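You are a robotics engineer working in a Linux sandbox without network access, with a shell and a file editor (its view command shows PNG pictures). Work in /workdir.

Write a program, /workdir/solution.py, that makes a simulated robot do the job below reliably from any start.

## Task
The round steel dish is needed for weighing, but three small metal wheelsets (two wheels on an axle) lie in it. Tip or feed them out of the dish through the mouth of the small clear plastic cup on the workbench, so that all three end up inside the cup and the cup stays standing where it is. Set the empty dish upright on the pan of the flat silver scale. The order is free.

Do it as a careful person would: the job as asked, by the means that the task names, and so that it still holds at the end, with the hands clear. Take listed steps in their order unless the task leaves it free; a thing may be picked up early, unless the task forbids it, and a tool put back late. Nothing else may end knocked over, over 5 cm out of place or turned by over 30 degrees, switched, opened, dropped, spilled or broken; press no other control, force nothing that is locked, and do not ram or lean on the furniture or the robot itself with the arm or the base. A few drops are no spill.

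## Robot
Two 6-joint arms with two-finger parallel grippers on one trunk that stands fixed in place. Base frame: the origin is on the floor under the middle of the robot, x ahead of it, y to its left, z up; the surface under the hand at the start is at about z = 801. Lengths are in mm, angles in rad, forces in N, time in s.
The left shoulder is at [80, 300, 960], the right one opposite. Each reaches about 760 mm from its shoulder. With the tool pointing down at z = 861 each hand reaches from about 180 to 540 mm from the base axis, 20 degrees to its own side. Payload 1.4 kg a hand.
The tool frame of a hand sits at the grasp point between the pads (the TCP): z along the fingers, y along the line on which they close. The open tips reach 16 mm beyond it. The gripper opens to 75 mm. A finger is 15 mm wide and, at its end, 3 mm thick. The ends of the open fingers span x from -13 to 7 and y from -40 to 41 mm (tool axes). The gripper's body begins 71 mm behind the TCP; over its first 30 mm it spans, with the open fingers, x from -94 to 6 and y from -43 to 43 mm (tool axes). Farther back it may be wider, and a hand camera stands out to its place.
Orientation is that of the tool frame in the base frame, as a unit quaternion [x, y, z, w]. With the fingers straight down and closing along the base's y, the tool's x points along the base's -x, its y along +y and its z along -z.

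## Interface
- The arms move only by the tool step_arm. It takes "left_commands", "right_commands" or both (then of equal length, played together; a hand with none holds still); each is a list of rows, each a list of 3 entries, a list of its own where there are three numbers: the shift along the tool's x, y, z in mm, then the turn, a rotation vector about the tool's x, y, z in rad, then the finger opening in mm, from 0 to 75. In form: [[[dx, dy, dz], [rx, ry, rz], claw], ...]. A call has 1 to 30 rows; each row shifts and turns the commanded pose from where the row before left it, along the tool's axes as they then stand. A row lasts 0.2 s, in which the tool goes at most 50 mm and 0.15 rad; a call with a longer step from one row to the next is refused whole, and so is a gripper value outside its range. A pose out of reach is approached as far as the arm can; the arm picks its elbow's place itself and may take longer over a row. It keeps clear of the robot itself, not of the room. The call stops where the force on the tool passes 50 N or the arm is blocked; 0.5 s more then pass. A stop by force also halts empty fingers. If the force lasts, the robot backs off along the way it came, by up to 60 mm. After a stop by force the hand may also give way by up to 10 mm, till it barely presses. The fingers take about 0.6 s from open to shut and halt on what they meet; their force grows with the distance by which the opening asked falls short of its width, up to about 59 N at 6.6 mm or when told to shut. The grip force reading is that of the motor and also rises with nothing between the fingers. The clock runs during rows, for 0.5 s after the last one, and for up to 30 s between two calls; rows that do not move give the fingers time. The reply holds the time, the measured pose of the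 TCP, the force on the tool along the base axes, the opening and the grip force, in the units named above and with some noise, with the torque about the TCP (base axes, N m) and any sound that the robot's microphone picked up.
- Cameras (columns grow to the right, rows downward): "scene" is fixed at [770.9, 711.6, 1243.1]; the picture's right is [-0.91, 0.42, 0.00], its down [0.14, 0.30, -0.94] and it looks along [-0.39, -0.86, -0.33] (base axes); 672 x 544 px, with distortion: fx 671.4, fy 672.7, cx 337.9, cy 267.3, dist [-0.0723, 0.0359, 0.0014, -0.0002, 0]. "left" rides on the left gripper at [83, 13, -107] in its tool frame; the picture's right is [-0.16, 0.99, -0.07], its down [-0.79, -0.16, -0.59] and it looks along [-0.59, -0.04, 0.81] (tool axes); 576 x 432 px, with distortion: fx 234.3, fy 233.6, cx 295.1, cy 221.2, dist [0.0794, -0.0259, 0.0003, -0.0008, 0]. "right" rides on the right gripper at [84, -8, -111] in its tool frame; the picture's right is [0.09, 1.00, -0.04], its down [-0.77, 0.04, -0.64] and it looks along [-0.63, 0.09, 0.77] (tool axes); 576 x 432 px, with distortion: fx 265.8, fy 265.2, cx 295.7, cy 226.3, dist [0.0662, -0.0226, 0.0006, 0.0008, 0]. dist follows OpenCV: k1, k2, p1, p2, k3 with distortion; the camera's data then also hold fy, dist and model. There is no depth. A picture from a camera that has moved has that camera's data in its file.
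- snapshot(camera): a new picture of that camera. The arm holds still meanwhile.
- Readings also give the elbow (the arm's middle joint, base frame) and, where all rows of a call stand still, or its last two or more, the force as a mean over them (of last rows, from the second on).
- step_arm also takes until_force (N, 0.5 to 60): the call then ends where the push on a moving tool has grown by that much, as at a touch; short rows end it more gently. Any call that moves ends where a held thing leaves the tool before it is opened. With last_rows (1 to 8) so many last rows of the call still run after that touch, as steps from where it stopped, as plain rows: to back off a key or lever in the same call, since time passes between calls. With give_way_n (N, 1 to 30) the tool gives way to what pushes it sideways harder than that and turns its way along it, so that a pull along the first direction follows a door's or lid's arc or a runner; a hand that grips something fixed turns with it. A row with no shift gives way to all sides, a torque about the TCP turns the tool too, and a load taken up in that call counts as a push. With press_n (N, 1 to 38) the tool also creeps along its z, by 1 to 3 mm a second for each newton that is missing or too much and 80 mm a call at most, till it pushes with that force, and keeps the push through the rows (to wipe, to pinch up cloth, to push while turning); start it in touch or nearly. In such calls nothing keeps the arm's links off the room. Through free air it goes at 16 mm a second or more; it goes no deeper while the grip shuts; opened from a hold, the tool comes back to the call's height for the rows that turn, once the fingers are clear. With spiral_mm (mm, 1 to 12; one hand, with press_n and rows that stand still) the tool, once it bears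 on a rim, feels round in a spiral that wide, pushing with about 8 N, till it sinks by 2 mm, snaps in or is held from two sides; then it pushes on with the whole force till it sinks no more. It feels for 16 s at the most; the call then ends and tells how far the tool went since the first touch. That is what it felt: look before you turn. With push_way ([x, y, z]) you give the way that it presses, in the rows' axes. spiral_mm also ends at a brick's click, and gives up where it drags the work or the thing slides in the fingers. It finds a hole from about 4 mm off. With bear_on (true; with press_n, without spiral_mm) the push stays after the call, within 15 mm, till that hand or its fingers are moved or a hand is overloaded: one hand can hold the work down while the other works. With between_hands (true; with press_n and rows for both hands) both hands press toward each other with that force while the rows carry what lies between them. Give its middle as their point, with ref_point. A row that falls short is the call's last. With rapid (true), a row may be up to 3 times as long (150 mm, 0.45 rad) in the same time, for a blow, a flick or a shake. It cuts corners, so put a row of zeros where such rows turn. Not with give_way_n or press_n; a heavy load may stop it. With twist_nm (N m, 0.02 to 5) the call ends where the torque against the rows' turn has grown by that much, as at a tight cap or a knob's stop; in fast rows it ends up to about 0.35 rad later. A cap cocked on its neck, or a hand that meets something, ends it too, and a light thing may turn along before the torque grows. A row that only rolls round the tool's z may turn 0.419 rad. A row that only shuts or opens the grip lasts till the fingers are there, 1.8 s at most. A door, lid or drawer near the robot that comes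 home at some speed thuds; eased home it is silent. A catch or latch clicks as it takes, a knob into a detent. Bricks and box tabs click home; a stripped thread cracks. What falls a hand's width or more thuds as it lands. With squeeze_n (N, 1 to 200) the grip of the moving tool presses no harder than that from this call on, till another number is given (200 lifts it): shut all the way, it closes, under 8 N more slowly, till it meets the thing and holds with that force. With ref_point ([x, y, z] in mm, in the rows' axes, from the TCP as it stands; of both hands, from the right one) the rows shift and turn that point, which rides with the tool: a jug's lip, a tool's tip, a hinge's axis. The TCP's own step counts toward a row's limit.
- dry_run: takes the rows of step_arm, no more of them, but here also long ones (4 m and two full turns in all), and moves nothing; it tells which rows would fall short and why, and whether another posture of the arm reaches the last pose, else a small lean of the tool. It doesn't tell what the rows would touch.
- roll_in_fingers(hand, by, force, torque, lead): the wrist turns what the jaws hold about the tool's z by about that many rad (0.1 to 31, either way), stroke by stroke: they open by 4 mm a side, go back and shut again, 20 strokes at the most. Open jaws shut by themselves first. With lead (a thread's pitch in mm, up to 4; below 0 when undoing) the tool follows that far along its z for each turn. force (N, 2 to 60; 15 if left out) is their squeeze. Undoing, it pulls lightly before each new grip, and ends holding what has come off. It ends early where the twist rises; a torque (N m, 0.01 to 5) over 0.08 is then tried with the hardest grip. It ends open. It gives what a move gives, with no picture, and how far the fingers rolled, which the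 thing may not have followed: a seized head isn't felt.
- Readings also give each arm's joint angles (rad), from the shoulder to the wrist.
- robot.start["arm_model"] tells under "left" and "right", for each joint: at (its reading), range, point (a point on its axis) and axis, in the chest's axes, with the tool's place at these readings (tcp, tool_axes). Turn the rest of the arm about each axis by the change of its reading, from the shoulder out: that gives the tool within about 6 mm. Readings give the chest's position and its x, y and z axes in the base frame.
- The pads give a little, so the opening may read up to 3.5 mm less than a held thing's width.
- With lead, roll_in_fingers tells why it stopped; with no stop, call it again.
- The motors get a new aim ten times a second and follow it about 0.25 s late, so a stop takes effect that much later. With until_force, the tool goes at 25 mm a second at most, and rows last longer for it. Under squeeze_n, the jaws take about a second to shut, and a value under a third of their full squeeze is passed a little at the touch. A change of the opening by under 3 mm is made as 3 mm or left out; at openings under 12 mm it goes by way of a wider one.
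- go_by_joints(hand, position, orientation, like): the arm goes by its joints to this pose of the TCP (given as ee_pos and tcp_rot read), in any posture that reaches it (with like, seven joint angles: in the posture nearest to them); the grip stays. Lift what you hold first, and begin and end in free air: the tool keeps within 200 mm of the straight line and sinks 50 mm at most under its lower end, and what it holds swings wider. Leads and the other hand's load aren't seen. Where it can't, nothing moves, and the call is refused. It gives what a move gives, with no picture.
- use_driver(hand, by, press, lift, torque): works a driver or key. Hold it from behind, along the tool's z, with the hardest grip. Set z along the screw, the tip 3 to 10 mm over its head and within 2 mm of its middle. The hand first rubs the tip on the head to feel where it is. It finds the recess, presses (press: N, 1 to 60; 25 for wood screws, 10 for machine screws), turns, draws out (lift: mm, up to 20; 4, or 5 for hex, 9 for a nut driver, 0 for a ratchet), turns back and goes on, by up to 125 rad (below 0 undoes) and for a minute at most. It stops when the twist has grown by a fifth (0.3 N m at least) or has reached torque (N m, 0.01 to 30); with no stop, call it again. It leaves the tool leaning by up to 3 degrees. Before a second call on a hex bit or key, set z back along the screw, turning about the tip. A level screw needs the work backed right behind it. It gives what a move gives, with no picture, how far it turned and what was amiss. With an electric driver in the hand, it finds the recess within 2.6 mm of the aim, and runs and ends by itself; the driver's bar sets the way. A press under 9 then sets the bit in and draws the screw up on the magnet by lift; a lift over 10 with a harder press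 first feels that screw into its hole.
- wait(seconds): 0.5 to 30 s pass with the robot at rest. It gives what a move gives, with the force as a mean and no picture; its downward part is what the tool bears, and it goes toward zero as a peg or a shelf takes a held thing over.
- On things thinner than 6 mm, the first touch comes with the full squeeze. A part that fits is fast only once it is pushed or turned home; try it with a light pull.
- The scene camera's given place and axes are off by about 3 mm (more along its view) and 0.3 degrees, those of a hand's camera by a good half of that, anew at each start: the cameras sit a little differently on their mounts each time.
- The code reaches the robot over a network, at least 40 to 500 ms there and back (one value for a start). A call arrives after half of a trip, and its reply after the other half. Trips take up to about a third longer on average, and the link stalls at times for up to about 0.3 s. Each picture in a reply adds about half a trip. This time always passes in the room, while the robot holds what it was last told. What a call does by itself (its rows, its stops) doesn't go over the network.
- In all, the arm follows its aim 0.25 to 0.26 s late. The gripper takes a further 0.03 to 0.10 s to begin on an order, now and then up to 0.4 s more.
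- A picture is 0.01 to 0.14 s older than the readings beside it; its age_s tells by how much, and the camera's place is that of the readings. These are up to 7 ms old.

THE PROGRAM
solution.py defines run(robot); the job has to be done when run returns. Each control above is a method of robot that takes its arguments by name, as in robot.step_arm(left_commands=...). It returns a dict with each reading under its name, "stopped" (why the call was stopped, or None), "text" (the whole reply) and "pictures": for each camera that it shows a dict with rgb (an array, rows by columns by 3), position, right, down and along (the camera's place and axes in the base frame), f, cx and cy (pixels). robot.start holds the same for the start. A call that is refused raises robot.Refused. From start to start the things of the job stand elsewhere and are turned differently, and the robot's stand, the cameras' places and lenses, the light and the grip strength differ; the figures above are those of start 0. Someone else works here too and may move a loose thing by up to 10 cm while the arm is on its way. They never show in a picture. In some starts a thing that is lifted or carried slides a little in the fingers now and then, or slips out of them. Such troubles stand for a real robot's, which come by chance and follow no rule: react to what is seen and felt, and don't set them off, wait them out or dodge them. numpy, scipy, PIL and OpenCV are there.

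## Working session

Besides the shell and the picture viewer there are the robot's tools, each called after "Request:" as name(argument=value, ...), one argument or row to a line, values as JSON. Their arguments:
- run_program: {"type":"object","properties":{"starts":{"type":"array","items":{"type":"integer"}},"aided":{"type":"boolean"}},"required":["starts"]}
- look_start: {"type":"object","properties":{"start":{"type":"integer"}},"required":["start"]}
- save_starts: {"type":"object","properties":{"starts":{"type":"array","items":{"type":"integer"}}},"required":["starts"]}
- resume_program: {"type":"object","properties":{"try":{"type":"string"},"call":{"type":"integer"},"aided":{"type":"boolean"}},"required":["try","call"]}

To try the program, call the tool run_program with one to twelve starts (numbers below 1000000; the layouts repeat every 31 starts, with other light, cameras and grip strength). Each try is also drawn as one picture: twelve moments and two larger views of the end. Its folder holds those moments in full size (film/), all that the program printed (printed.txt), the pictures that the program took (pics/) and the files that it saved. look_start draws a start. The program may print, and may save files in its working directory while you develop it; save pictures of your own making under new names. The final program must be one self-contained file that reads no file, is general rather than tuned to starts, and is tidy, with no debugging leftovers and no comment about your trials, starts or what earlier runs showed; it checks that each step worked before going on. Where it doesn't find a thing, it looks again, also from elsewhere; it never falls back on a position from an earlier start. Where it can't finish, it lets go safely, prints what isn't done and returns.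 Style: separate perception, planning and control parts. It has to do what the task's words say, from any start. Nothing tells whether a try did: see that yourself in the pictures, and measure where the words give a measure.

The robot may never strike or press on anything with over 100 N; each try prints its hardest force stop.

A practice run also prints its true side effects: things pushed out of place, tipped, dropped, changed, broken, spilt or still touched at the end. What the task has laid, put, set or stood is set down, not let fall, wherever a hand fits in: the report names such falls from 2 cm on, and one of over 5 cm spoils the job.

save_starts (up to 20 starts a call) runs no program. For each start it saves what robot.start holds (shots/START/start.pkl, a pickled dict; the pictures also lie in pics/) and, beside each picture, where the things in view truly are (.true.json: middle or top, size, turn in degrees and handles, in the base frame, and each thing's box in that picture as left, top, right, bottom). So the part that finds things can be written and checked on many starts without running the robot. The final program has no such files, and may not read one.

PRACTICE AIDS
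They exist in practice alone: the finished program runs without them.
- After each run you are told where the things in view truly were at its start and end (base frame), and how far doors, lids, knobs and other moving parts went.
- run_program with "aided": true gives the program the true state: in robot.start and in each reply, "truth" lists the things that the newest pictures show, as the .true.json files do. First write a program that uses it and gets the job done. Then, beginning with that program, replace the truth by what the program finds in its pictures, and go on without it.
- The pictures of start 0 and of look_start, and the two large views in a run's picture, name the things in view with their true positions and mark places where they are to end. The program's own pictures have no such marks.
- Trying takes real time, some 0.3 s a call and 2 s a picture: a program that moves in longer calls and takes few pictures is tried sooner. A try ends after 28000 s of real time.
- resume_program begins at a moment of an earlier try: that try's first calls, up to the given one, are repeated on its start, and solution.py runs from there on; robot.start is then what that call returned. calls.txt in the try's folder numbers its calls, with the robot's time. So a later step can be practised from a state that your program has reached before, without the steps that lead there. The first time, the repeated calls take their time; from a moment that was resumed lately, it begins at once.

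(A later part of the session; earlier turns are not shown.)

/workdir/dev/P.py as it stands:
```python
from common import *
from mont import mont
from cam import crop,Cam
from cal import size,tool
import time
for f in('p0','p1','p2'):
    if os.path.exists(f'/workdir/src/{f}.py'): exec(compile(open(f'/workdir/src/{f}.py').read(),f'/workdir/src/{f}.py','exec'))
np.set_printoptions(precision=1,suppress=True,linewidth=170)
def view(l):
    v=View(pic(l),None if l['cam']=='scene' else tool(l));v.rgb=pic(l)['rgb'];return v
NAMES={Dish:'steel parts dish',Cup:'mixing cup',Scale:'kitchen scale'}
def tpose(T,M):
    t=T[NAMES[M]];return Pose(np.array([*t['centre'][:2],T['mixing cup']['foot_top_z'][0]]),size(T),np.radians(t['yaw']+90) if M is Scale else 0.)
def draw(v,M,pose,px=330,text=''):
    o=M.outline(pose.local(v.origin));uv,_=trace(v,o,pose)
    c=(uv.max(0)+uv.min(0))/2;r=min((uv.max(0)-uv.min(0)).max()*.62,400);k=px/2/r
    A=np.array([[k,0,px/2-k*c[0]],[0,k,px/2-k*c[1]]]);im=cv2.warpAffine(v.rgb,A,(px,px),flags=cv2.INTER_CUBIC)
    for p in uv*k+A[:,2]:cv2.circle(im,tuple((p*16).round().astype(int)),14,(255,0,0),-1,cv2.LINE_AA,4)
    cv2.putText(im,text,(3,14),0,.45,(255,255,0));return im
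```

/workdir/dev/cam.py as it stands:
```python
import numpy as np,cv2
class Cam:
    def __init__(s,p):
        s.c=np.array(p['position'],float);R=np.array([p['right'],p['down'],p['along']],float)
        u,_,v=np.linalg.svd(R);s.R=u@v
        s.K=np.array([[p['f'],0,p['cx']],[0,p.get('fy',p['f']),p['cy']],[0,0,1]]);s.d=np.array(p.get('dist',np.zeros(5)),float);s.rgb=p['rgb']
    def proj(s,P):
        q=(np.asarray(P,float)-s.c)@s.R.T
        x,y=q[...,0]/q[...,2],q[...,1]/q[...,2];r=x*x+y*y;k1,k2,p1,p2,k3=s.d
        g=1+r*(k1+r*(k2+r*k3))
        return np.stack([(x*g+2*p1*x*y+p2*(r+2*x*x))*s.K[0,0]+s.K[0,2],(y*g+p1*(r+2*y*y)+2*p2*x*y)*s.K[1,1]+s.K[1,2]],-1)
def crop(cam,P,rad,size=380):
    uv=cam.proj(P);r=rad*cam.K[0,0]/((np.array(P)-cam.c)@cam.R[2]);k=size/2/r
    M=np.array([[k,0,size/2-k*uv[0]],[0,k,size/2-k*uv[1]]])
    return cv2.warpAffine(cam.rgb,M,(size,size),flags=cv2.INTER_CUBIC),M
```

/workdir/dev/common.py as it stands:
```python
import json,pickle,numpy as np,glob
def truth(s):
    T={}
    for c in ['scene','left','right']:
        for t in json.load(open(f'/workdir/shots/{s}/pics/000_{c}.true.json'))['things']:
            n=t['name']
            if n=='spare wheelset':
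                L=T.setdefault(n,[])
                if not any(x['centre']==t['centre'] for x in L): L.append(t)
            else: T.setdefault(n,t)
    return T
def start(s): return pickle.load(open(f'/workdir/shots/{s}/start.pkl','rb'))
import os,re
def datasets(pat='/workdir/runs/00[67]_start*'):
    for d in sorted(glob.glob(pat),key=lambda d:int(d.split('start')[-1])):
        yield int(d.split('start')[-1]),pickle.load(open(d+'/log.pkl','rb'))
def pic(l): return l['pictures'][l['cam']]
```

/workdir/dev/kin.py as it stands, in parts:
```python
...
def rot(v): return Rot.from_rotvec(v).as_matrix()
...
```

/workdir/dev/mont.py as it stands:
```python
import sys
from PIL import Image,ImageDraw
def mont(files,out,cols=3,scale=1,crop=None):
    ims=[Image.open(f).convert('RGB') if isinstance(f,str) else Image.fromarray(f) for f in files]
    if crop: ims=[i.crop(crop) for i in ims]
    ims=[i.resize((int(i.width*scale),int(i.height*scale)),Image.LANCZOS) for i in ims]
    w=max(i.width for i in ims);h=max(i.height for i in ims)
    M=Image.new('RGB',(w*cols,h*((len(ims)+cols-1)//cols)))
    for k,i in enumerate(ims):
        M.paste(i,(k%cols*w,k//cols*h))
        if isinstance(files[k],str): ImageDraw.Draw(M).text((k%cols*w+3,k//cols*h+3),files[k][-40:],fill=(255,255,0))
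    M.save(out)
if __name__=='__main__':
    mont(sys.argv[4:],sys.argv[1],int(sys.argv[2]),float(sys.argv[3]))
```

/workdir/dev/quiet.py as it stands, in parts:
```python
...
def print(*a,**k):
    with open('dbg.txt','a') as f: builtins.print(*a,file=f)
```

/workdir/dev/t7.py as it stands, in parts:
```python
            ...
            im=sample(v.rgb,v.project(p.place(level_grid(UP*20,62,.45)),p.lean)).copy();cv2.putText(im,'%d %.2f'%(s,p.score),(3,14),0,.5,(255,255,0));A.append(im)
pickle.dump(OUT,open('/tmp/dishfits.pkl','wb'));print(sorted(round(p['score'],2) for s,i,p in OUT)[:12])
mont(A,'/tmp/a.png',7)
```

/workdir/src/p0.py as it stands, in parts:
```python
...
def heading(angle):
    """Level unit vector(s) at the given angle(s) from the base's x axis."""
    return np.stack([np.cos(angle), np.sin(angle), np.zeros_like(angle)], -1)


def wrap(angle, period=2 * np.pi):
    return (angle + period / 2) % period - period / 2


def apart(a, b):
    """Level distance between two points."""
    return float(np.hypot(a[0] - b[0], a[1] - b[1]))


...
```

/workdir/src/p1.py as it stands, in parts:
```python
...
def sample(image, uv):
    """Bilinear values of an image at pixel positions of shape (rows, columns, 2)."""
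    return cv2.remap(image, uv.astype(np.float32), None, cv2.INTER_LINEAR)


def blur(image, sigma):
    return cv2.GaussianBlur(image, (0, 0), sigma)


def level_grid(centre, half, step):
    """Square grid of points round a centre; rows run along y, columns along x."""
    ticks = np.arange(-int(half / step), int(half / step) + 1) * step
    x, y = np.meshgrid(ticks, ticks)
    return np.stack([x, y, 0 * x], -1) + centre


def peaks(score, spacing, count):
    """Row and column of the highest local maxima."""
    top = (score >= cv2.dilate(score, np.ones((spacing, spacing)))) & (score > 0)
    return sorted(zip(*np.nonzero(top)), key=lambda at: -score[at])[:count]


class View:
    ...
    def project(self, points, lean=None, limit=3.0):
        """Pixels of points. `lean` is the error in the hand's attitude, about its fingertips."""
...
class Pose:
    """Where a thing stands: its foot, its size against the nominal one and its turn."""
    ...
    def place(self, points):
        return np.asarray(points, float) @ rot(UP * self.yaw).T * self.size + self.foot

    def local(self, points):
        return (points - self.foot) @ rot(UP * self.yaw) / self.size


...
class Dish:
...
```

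View /tmp/a.png

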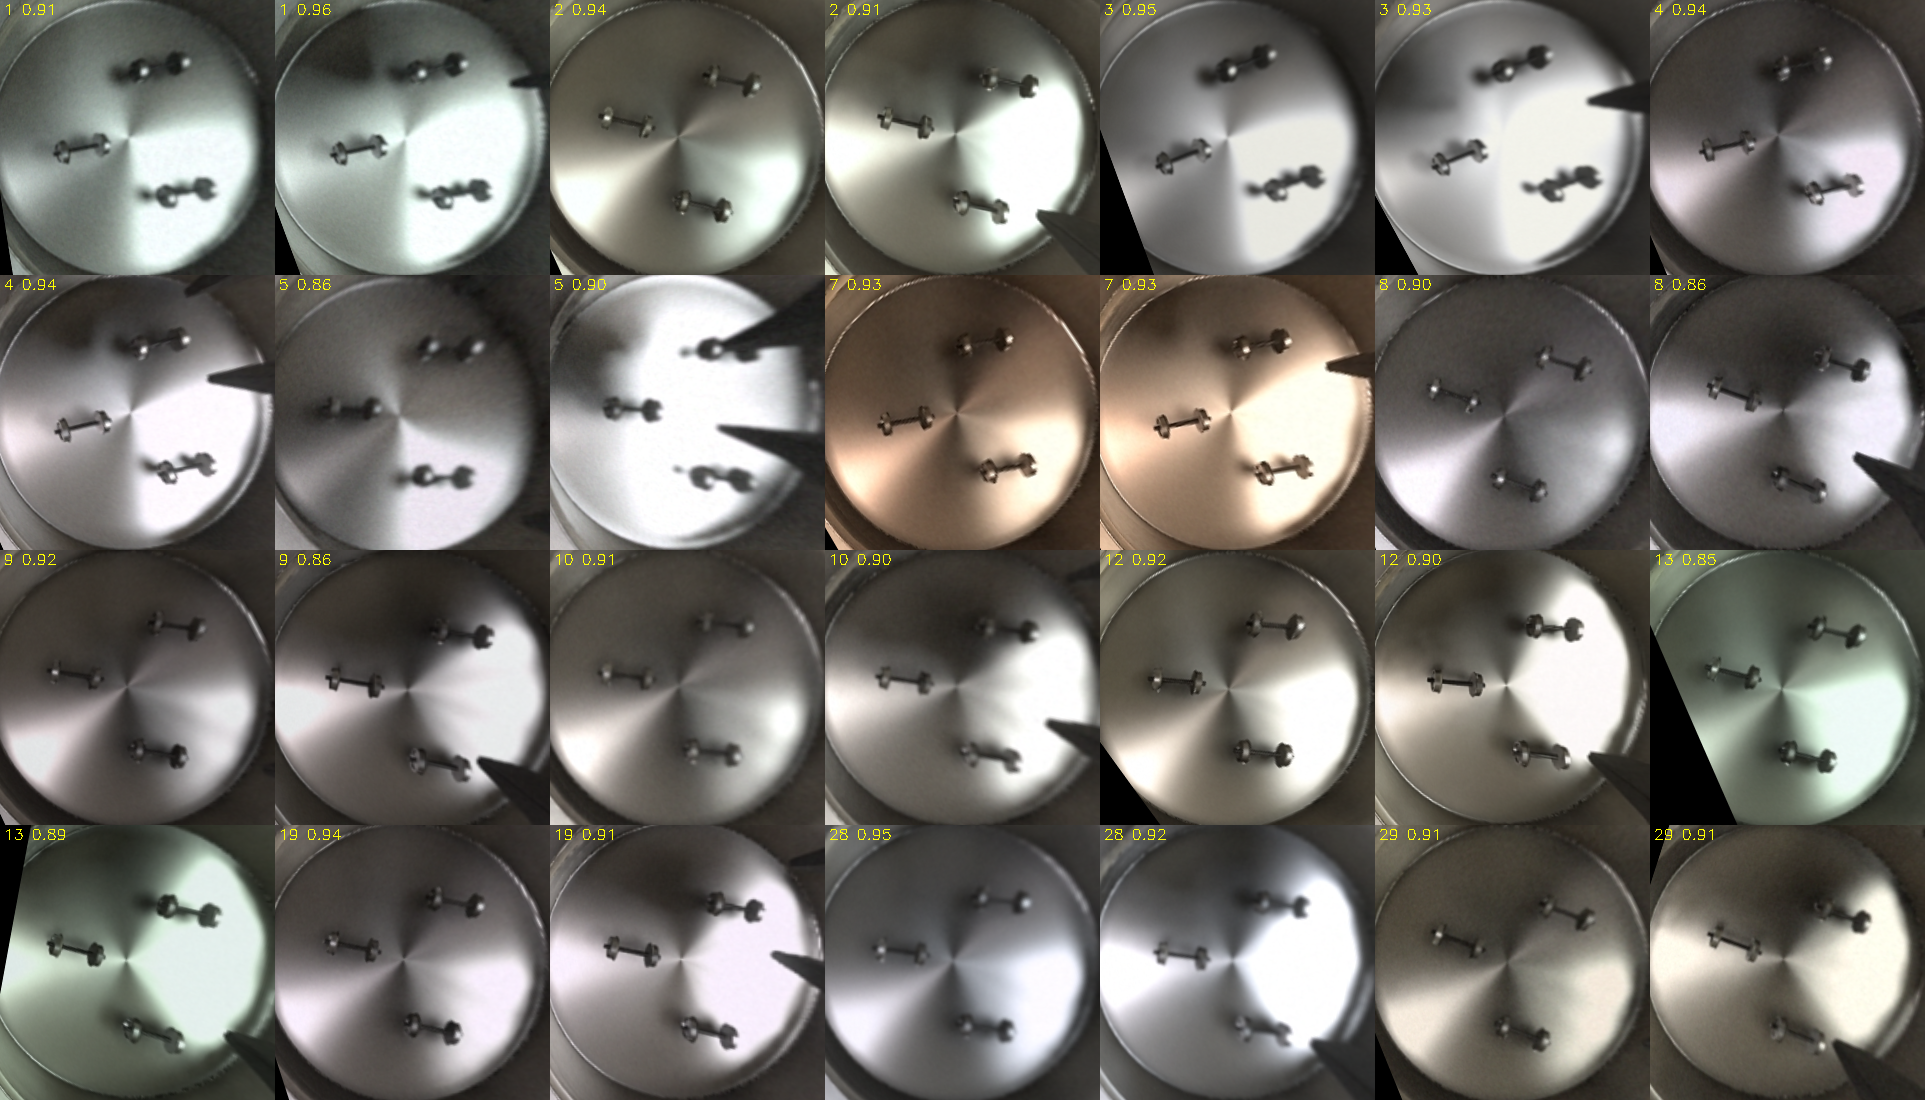

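```bash
cd /workdir/dev; cat > ../src/p2.py <<'E'


@dataclass
class Wheelset:
    centre: np.ndarray
    yaw: float
    score: float
    RADIUS, HALF_GAUGE = 5.6, 9.0


def find_wheelsets(view, floor, reach):
    """Wheelsets lying within reach of `floor.foot`: two compact spots joined by a dark line."""
    step = 0.75
    grid = level_grid(UP * Wheelset.RADIUS, reach + 20, step)
    uv = view.project(floor.place(grid), floor.lean)
    grey = blur(sample(view.grey, uv), 0.7 / step)
    usable = cv2.erode(sample(view.free, uv), cv2.getStructuringElement(cv2.MORPH_ELLIPSE, (9, 9))) > 0.99
    gy, gx = np.gradient(grey, step)
    xx, yy, xy = (blur(g * usable, 2.6 / step) for g in (gx * gx, gy * gy, gx * gy))
    spots = np.sqrt(((xx + yy) / 2 - 1.04 * np.hypot((xx - yy) / 2, xy)).clip(0)) * usable
    spots = (spots - np.median(spots[usable]) if usable.any() else spots).clip(0)
    spots[np.hypot(grid[..., 0], grid[..., 1]) > reach] = 0

    def shifted(image, yaw, along, across=0.0):
        dx, dy, _ = (along * heading(yaw) + across * heading(yaw + np.pi / 2)) / step
        return cv2.warpAffine(image, np.array([[1, 0, -dx], [0, 1, -dy]]), image.shape[::-1])

    yaws = np.radians(np.arange(0, 180, 5))
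    scores = []
    for yaw in yaws:
        one, other = (shifted(spots, yaw, end * Wheelset.HALF_GAUGE) for end in (1, -1))
        left, middle, right = (np.mean([shifted(grey, yaw, a, b) for a in (-2.5, 0, 2.5)], 0) for b in (-3.5, 0, 3.5))
        axle = ((left + right) / 2 - middle - 0.15 * abs(left - right)).clip(0)
        scores.append(np.cbrt(np.minimum(one, other) * np.sqrt(one * other) * axle))
    best, turn = np.max(scores, 0), np.argmax(scores, 0)
    found = []
    for at in peaks(best, 7, 12):
        wheelset = Wheelset(floor.place(grid[at]), yaws[turn[at]] + floor.yaw, float(best[at]))
        if all(apart(wheelset.centre, other.centre) > 14 for other in found):
            found.append(wheelset)
    return found
E
cat > t8.py <<'E'
from P import *
DS=dict(datasets());TP=[];FP=[];A=[]
for s,i,p in pickle.load(open('/tmp/dishfits.pkl','rb')):
    D=DS[s];l=D['log'][i];v=view(l);p=Pose(**p);g=tpose(D['truth'],Dish)
    if p.score<.7:print('bad',s,i);continue
    t0=time.time();W=find_wheelsets(v,replace(p,foot=p.place(UP*Dish.FLOOR)),62);t0=time.time()-t0
    used=[]
    for w in D['wheels']:
        c=np.array(w['centre'])-g.foot+p.foot;u=heading(np.radians(w['yaw']+90))
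        vis=sample(cv2.erode(v.free,np.ones((9,9))),v.project(np.array([[c+10*u,c-10*u]]),p.lean)).min()>.5
        m=min(W,key=lambda x:apart(x.centre,c))
        if apart(m.centre,c)<7:used.append(id(m))
        if vis:TP.append((s,i,*(m.centre-c)[:2],np.degrees(wrap(m.yaw-np.radians(w['yaw']+90),np.pi)),m.score*1000))
    FP+=[(s,i,*(m.centre-p.foot)[:2],m.score*1000) for m in W if id(m) not in used]
TP=np.array(TP);FP=np.array(FP);print(len(TP),TP[:,2:5].mean(0),TP[:,2:5].std(0),abs(TP[:,2:5]).max(0),np.median(TP[:,5]),t0);print(TP[np.argsort(TP[:,5])[:8]]);print(FP[np.argsort(-FP[:,4])[:12]])
E
python t8.py
```

```text
bad 5 7
188 [ 0.6 -0.3 -0.9] [2.2 1.3 6.7] [ 6.7  4.2 22. ] 165.67539423704147 0.08743524551391602
[[10.   4.   2.  -1.1 -8.  78.5]
 [ 4.   5.  -1.2 -1.2 -1.  88.1]
 [28.   3.   1.3 -0.  -6.  90.2]
 [29.   6.  -0.2 -0.8  2.  90.7]
 [10.   3.   2.   0.2 -3.  93.2]
 [ 4.   3.   4.1 -1.9  9.  94.8]
 [28.   5.  -1.4  0.9 -6.  97. ]
 [10.   3.   2.   1.   7.  98.8]]
[[  3.    5.   12.4  25.6 191.2]
 [  1.    5.    8.5  27.1 171.5]
 [  3.    6.   -8.5 -30.2 167.2]
 [  3.    4.   -7.7 -28.7 129.6]
 [  4.    6.    9.   25.6 121.7]
 [  3.    5.   -7.  -32.5 118.9]
 [  5.    5.    7.7 -30.  112.1]
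 [  4.    7.   -2.3 -33.2 111.5]
 [  1.    6.   -5.4 -29.5 104.3]
 [  3.    3.   -5.4 -27.1  97.5]
 [  1.    5.  -11.6   0.8  93.6]
 [ 12.    3.  -13.7   1.5  89.9]]
```

```bash
cd /workdir/dev; python - <<'E'
p='/workdir/src/p2.py';s=open(p).read()
s=s.replace("""    RADIUS, HALF_GAUGE = 5.6, 9.0
""","""    RADIUS, HALF_GAUGE = 5.6, 9.0

    def wheels(self):
        return [self.centre + end * self.HALF_GAUGE * heading(self.yaw) for end in (1, -1)]
""").replace("all(apart(wheelset.centre, other.centre) > 14 for other in found)","all(apart(a, b) > 8 for other in found for a, b in product(wheelset.wheels(), [other.centre, *other.wheels()]))")
s=s.replace("    xx, yy, xy = (blur(g * usable, 2.6 / step)","    damping = usable / (1 + np.hypot(gx, gy) / PAR[0]) ** PAR[1]\n    xx, yy, xy = (blur(g * damping, PAR[2] / step)")
s=s.replace("    grey = blur(sample(view.grey, uv), 0.7 / step)\n","    grey = blur(sample(view.grey, uv), 0.7 / step)\n    if PAR[3]: grey = cv2.morphologyEx(grey, cv2.MORPH_OPEN, cv2.getStructuringElement(cv2.MORPH_ELLIPSE, (5, 5)))*PAR[3]+grey*(1-PAR[3])\n")
open(p,'w').write(s)
E
cat > t8.py <<'E'
from P import *
import P
DS=dict(datasets());FITS=[(s,i,view(DS[s]['log'][i]),Pose(**p)) for s,i,p in pickle.load(open('/tmp/dishfits.pkl','rb')) if p['score']>.7]
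for par in [(1,0,2.6,0),(.05,1,2.6,0),(.05,2,2.6,0),(.05,2,3.2,0),(.05,1,3.2,.7),(.05,2,3.2,.7),(.03,2,3.2,.5),(.05,1,3.8,.7)]:
  P.PAR=par;TP=[];FP=[];A=[]
  for s,i,v,p in FITS:
    D=DS[s];g=tpose(D['truth'],Dish)
    W=find_wheelsets(v,replace(p,foot=p.place(UP*Dish.FLOOR)),62)
    used=[];C=np.array([w['centre'] for w in D['wheels']])-g.foot
    Mm=np.array([min(W,key=lambda x:apart(x.centre,c+p.foot)).centre for c in C])-p.foot
    a=np.median(wrap(np.arctan2(Mm[:,1],Mm[:,0])-np.arctan2(C[:,1],C[:,0])))
    for w,c in zip(D['wheels'],C):
        c=rot(UP*a)@c+p.foot;y=np.radians(w['yaw']+90)+a;u=heading(y)
        vis=sample(cv2.erode(v.free,np.ones((9,9))),v.project(np.array([[c+10*u,c-10*u]]),p.lean)).min()>.5
        m=min(W,key=lambda x:apart(x.centre,c))
        if apart(m.centre,c)<7:used.append(id(m))
        if vis:TP.append((s,i,*(m.centre-c)[:2],np.degrees(wrap(m.yaw-y,np.pi)),m.score*1000))
    FP+=[(s,i,*(m.centre-p.foot)[:2],m.score*1000) for m in W if id(m) not in used]
  TP=np.array(TP);FP=np.array(FP);print(par,TP[:,2:5].std(0),abs(TP[:,2:5]).max(0),np.median(TP[:,5]).round(),np.sort(TP[:,5])[:3],FP[np.argsort(-FP[:,4])[:3],2:].ravel())
E
python t8.py
```

```text
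(1, 0, 2.6, 0) [3.4 2.7 9.4] [24.3 22.1 59.4] 164.0 [ 9.6 17.6 50.1] [-22.3  -2.7 218.8 -24.5  -9.2 191.4  29.3 -17.7 133.2]
(0.05, 1, 2.6, 0) [2.5 2.6 8.8] [19.1 22.6 44.8] 93.0 [ 4.  16.8 50.8] [-22.3  -2.7 118.9 -25.3  -9.2 110.1  12.4  25.6 109.2]
(0.05, 2, 2.6, 0) [2.6 1.8 9.8] [19.  16.8 63.1] 52.0 [13.6 30.  31.4] [-21.7  -2.7  65.8  11.6  26.3  63.6  -7.7 -31.   43.6]
(0.05, 2, 3.2, 0) [3.2 2.8 8.5] [22.  19.9 53.1] 50.0 [ 4.8 10.8 28.4] [-22.3  -2.7  65.8 -23.6   4.2  65.1  11.6  26.3  63. ]
(0.05, 1, 3.2, 0.7) [4.1 3.3 9.6] [27.8 25.3 49.1] 83.0 [11.  21.6 41.6] [-24.3   4.2 123.9 -22.3  -2.7 114.5  11.6  26.3 103. ]
(0.05, 2, 3.2, 0.7) [3.5 2.8 8.1] [22.  19.9 51.8] 49.0 [ 4.9  9.9 27.6] [-23.   -4.9  71.2 -24.3   4.2  65.  -22.3  -2.7  64.3]
(0.03, 2, 3.2, 0.5) [3.8 2.9 8.7] [22.  19.9 54.7] 37.0 [ 4.7  8.5 21.1] [-23.7  -4.9  52.2 -22.3  -2.7  47.8 -24.3   4.2  47.2]
(0.05, 1, 3.8, 0.7) [ 3.4  3.  12.2] [22.  25.3 89.1] 80.0 [ 8.5 35.9 42.5] [-23.6   4.2 117.2 -22.3  -2.7 107.9  11.6  26.3 100.9]
```

```bash
cd /workdir/dev; cat > t9.py <<'E'
from P import *
import P,sys
DS=dict(datasets());FITS=[(s,i,view(DS[s]['log'][i]),Pose(**p)) for s,i,p in pickle.load(open('/tmp/dishfits.pkl','rb')) if p['score']>.7]
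P.PAR=(.05,1,2.6,0);A=[]
for s,i,v,p in FITS:
    D=DS[s];g=tpose(D['truth'],Dish)
    W=find_wheelsets(v,replace(p,foot=p.place(UP*Dish.FLOOR)),62)
    C=np.array([w['centre'] for w in D['wheels']])-g.foot+p.foot
    bad=max([w.score for w in W if min(apart(w.centre,c) for c in C)>7]+[0])
    im=sample(v.rgb,v.project(p.place(level_grid(UP*20,62,.33)),p.lean)).copy();cv2.putText(im,'%d %d'%(s,i),(3,14),0,.5,(255,255,0))
    for w in W[:5]:
        a,b=[tuple(((p.local(x)[:2]+62)/.33).astype(int)) for x in w.wheels()];cv2.line(im,a,b,(255,0,0));cv2.putText(im,'%d'%(w.score*1000),(a[0],a[1]-15),0,.5,(0,255,0))
    A.append((bad,im))
mont([a[1] for a in sorted(A,key=lambda a:-a[0])[:10]],'/tmp/a.png',5)
E
python t9.py
```

```text
(no output)
```

View /tmp/a.png

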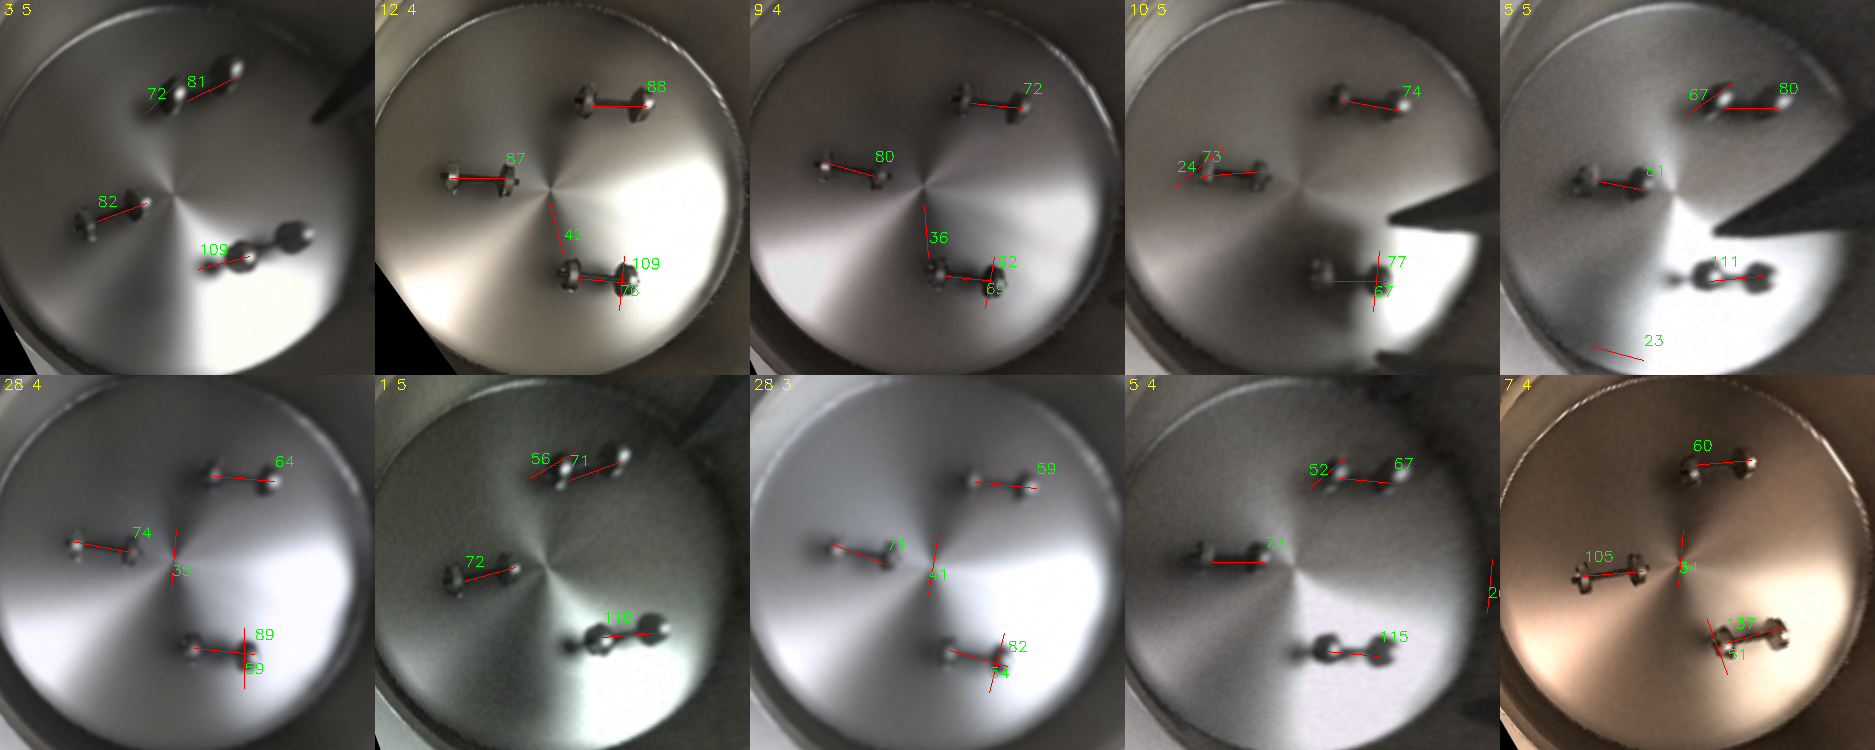

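```bash
cd /workdir/dev; cat > ../src/p2.py <<'E'


@dataclass
class Wheelset:
    centre: np.ndarray
    yaw: float
    score: float
    RADIUS, HALF_GAUGE = 5.6, 9.0

    def spine(self):
        """Its two wheels and its middle."""
        return self.centre + np.outer([-1, 0, 1], self.HALF_GAUGE * heading(self.yaw))

    def distance(self, other):
        return min(apart(a, b) for a, b in product(self.spine(), other.spine()))


def wheel_kernels(yaw, slant, step):
    """Filters for the left and right half of a wheel's silhouette, seen from a slant."""
    along, across = heading(yaw)[:2], heading(yaw + np.pi / 2)[:2]
    disc = 5.0 * heading(np.linspace(0, 2 * np.pi, 24))[:, :2] @ [across, slant]
    corners = np.vstack([disc + PAR[1] * along, disc - PAR[1] * along]) / step + 16
    shape = np.zeros((33, 33), np.float32)
    cv2.fillConvexPoly(shape, cv2.convexHull((16 * corners).astype(np.int32)), 1, shift=4)
    gy, gx = np.gradient(blur(shape, 0.8))
    length = np.hypot(gx, gy) + 1e-9
    side = level_grid(0, 16, 1)[..., :2] @ across
    return [[part / length * half / (length * half).sum() for part in (gx * gx - gy * gy, 2 * gx * gy)]
            for half in (side > PAR[3], side < -PAR[3])]


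def find_wheelsets(view, floor, reach):
    """Wheelsets lying within reach of `floor.foot`: two wheel outlines joined by a dark axle."""
    step = 0.75
    grid = level_grid(UP * Wheelset.RADIUS, reach + 15, step)
    uv = view.project(floor.place(grid), floor.lean)
    grey = blur(sample(view.grey, uv), 0.7)
    usable = cv2.erode(sample(view.free, uv), np.ones((5, 5))) > 0.99
    inside = usable & (np.hypot(grid[..., 0], grid[..., 1]) <= reach)
    gy, gx = np.gradient(grey, step)
    field = [part * usable / (np.hypot(gx, gy) + PAR[0]) ** PAR[2] for part in (gx * gx - gy * gy, 2 * gx * gy)]
    eye = floor.local(view.origin)

    def shifted(image, yaw, along, across=0.0):
        dx, dy, _ = (along * heading(yaw) + across * heading(yaw + np.pi / 2)) / step
        return cv2.warpAffine(image, np.array([[1, 0, -dx], [0, 1, -dy]]), image.shape[::-1])

    yaws = np.radians(np.arange(0, 180, 5))
    scores = []
    for yaw in yaws:
        halves = [sum(cv2.filter2D(f, -1, k) for f, k in zip(field, kernels)).clip(0)
                  for kernels in wheel_kernels(yaw, eye[:2] / eye[2], step)]
        wheel = np.sqrt(halves[0] * halves[1]) * inside
        one, other = (shifted(wheel, yaw, end * Wheelset.HALF_GAUGE) for end in (1, -1))
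        left, middle, right = (np.mean([shifted(grey, yaw, a, b) for a in (-2.5, 0, 2.5)], 0) for b in (-3.5, 0, 3.5))
        axle = ((left + right) / 2 - middle - 0.15 * abs(left - right)).clip(0)
        scores.append(np.sqrt(one * other) * axle / (axle + 0.06))
    best, turn = np.max(scores, 0), np.argmax(scores, 0)
    found = []
    for at in peaks(best, 7, 12):
        wheelset = Wheelset(floor.place(grid[at]), yaws[turn[at]] + floor.yaw, float(best[at]))
        if all(wheelset.distance(other) > 8 for other in found):
            found.append(wheelset)
    return found
E
sed -i 's/^for par in .*/for par in [(.01,2,2,1),(.02,2,2,1),(.02,1.5,2,1),(.02,2.5,2,1),(.02,2,2,3),(.04,2,2,1),(.005,2,1.5,1)]:/' t8.py; python t8.py
```

```text
(0.01, 2, 2, 1) [ 3.8  2.2 24.6] [10.7  7.6 89.2] 246.0 [ 90.4  99.1 102.1] [-17.8   4.6 324.1 -17.8   2.3 297.4 -16.3   5.4 264.2]
(0.02, 2, 2, 1) [ 3.5  1.8 19.7] [14.3  7.6 89.2] 216.0 [74.3 76.3 77.2] [-17.8   4.6 241.3 -17.1   2.3 229.4 -34.6   0.8 206.7]
(0.02, 1.5, 2, 1) [ 3.9  4.3 21.2] [29.9 42.9 83.8] 228.0 [14.8 73.  76.7] [-21.6  -4.9 364.  -17.    4.6 221.4 -16.3   6.2 192. ]
(0.02, 2.5, 2, 1) [ 3.8  1.9 18.5] [10.8  8.  89.4] 190.0 [60.8 62.4 65.2] [-34.6   0.8 249.9 -17.8   2.3 225.2 -17.8   4.6 222.7]
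(0.02, 2, 2, 3) [ 3.1  1.9 10.3] [25.4 12.9 83. ] 276.0 [34.3 74.4 76.3] [-21.6  -4.9 420.7 -17.8   4.6 244.1  -0.8 -32.4 206.9]
(0.04, 2, 2, 1) [ 3.3  2.2 16.5] [16.2 18.  84.1] 167.0 [13.8 41.4 43.8] [-20.9  -4.9 295.  -17.1   3.1 161.1 -17.8   4.6 158.2]
(0.005, 2, 1.5, 1) [ 3.   1.7 14.8] [10.2  7.6 89.2] 106.0 [30.7 35.  38.6] [-17.1   3.1 108.1 -17.8   4.6 106.  -34.6   0.8  92.7]
```

```bash
cd /workdir/dev; python - <<'E'
p='/workdir/src/p2.py';s=open(p).read()
s=s.replace("PAR[1] * along","2 * along").replace("PAR[3]","3").replace("** PAR[2]","** 2").replace("PAR[0])","0.025)")
s=s.replace("    eye = floor","""    damping = usable / (1 + np.hypot(gx, gy) / 0.05)
    xx, yy, xy = (blur(g * damping, 2.6 / step) for g in (gx * gx, gy * gy, gx * gy))
    spots = np.sqrt(((xx + yy) / 2 - 1.04 * np.hypot((xx - yy) / 2, xy)).clip(0))
    spots = (spots - np.median(spots[inside])).clip(0)
    eye = floor""")
s=s.replace("""        wheel = np.sqrt(halves[0] * halves[1]) * inside
        one, other = (shifted(wheel, yaw, end * Wheelset.HALF_GAUGE) for end in (1, -1))
""","""        wheel = ((halves[0]+PAR[3]) * (halves[1]+PAR[3]))**(PAR[0]/2) * inside
        one, other = (shifted(wheel, yaw, end) * (shifted(spots, yaw, end) - PAR[2] * spots).clip(0) ** PAR[1] for end in (9, -9))
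""")
open(p,'w').write(s)
E
sed -i 's/^for par in .*/for par in [(0,1,.5,0),(.5,.5,0,.05),(.5,.5,.5,.05),(1,.5,.5,.05),(.5,.5,.8,.05),(1,.5,.8,.1),(.5,1,.5,.05)]:/' t8.py; python t8.py; sed -i 's/^P.PAR=.*/P.PAR=(.5,.5,.5,.05);A=[]/' t9.py; python t9.py
```

```text
(0, 1, 0.5, 0) [ 2.4  1.9 10.6] [21.9 19.5 64.7] 34.0 [ 6.1 17.6 19.1] [-23.   -2.7  40.7  49.4 -22.3  20.1  -1.5 -12.2  17.8]
(0.5, 0.5, 0, 0.05) [2.4 1.8 6.6] [21.9 19.4 58.9] 109.0 [17.7 50.  55.1] [-21.   -2.7 140.7  53.1 -10.9  43.2  54.2  15.3  42.3]
(0.5, 0.5, 0.5, 0.05) [2.4 2.2 7.1] [21.9 19.4 58.9] 100.0 [17.7 45.4 46.6] [-24.    7.7 125.2 -21.7  -2.7 120.3 -26.7  -4.7 111.3]
(1, 0.5, 0.5, 0.05) [2.4 2.  6.9] [21.9 19.4 58.9] 59.0 [ 5.5 19.5 21. ] [-24.    8.5  89.4 -21.   -2.7  79.5 -46.  -14.6  17.5]
(0.5, 0.5, 0.8, 0.05) [2.2 1.9 6.9] [21.7 17.5 62.3] 93.0 [17.7 34.8 42.3] [-24.    7.7 115.4 -21.7  -2.7 106.7  53.1 -10.9  39.2]
(1, 0.5, 0.8, 0.1) [2.2 1.9 7. ] [21.7 17.5 62.3] 64.0 [ 8.7 20.8 22.8] [-24.    8.5  91.  -21.7  -2.7  78.8  53.1 -10.9  20.6]
(0.5, 1, 0.5, 0.05) [2.4 1.9 7.1] [21.9 19.5 64.7] 20.0 [1.5 7.4 7.7] [-24.    8.5  25.6 -22.3  -2.7  24.6  53.1 -10.9   5.4]Traceback (most recent call last):
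  File "/workdir/dev/t9.py", line 12, in <module>
    a,b=[tuple(((p.local(x)[:2]+62)/.33).astype(int)) for x in w.wheels()];cv2.line(im,a,b,(255,0,0));cv2.putText(im,'%d'%(w.score*1000),(a[0],a[1]-15),0,.5,(0,255,0))
                                                               ^^^^^^^^
AttributeError: 'Wheelset' object has no attribute 'wheels'
```

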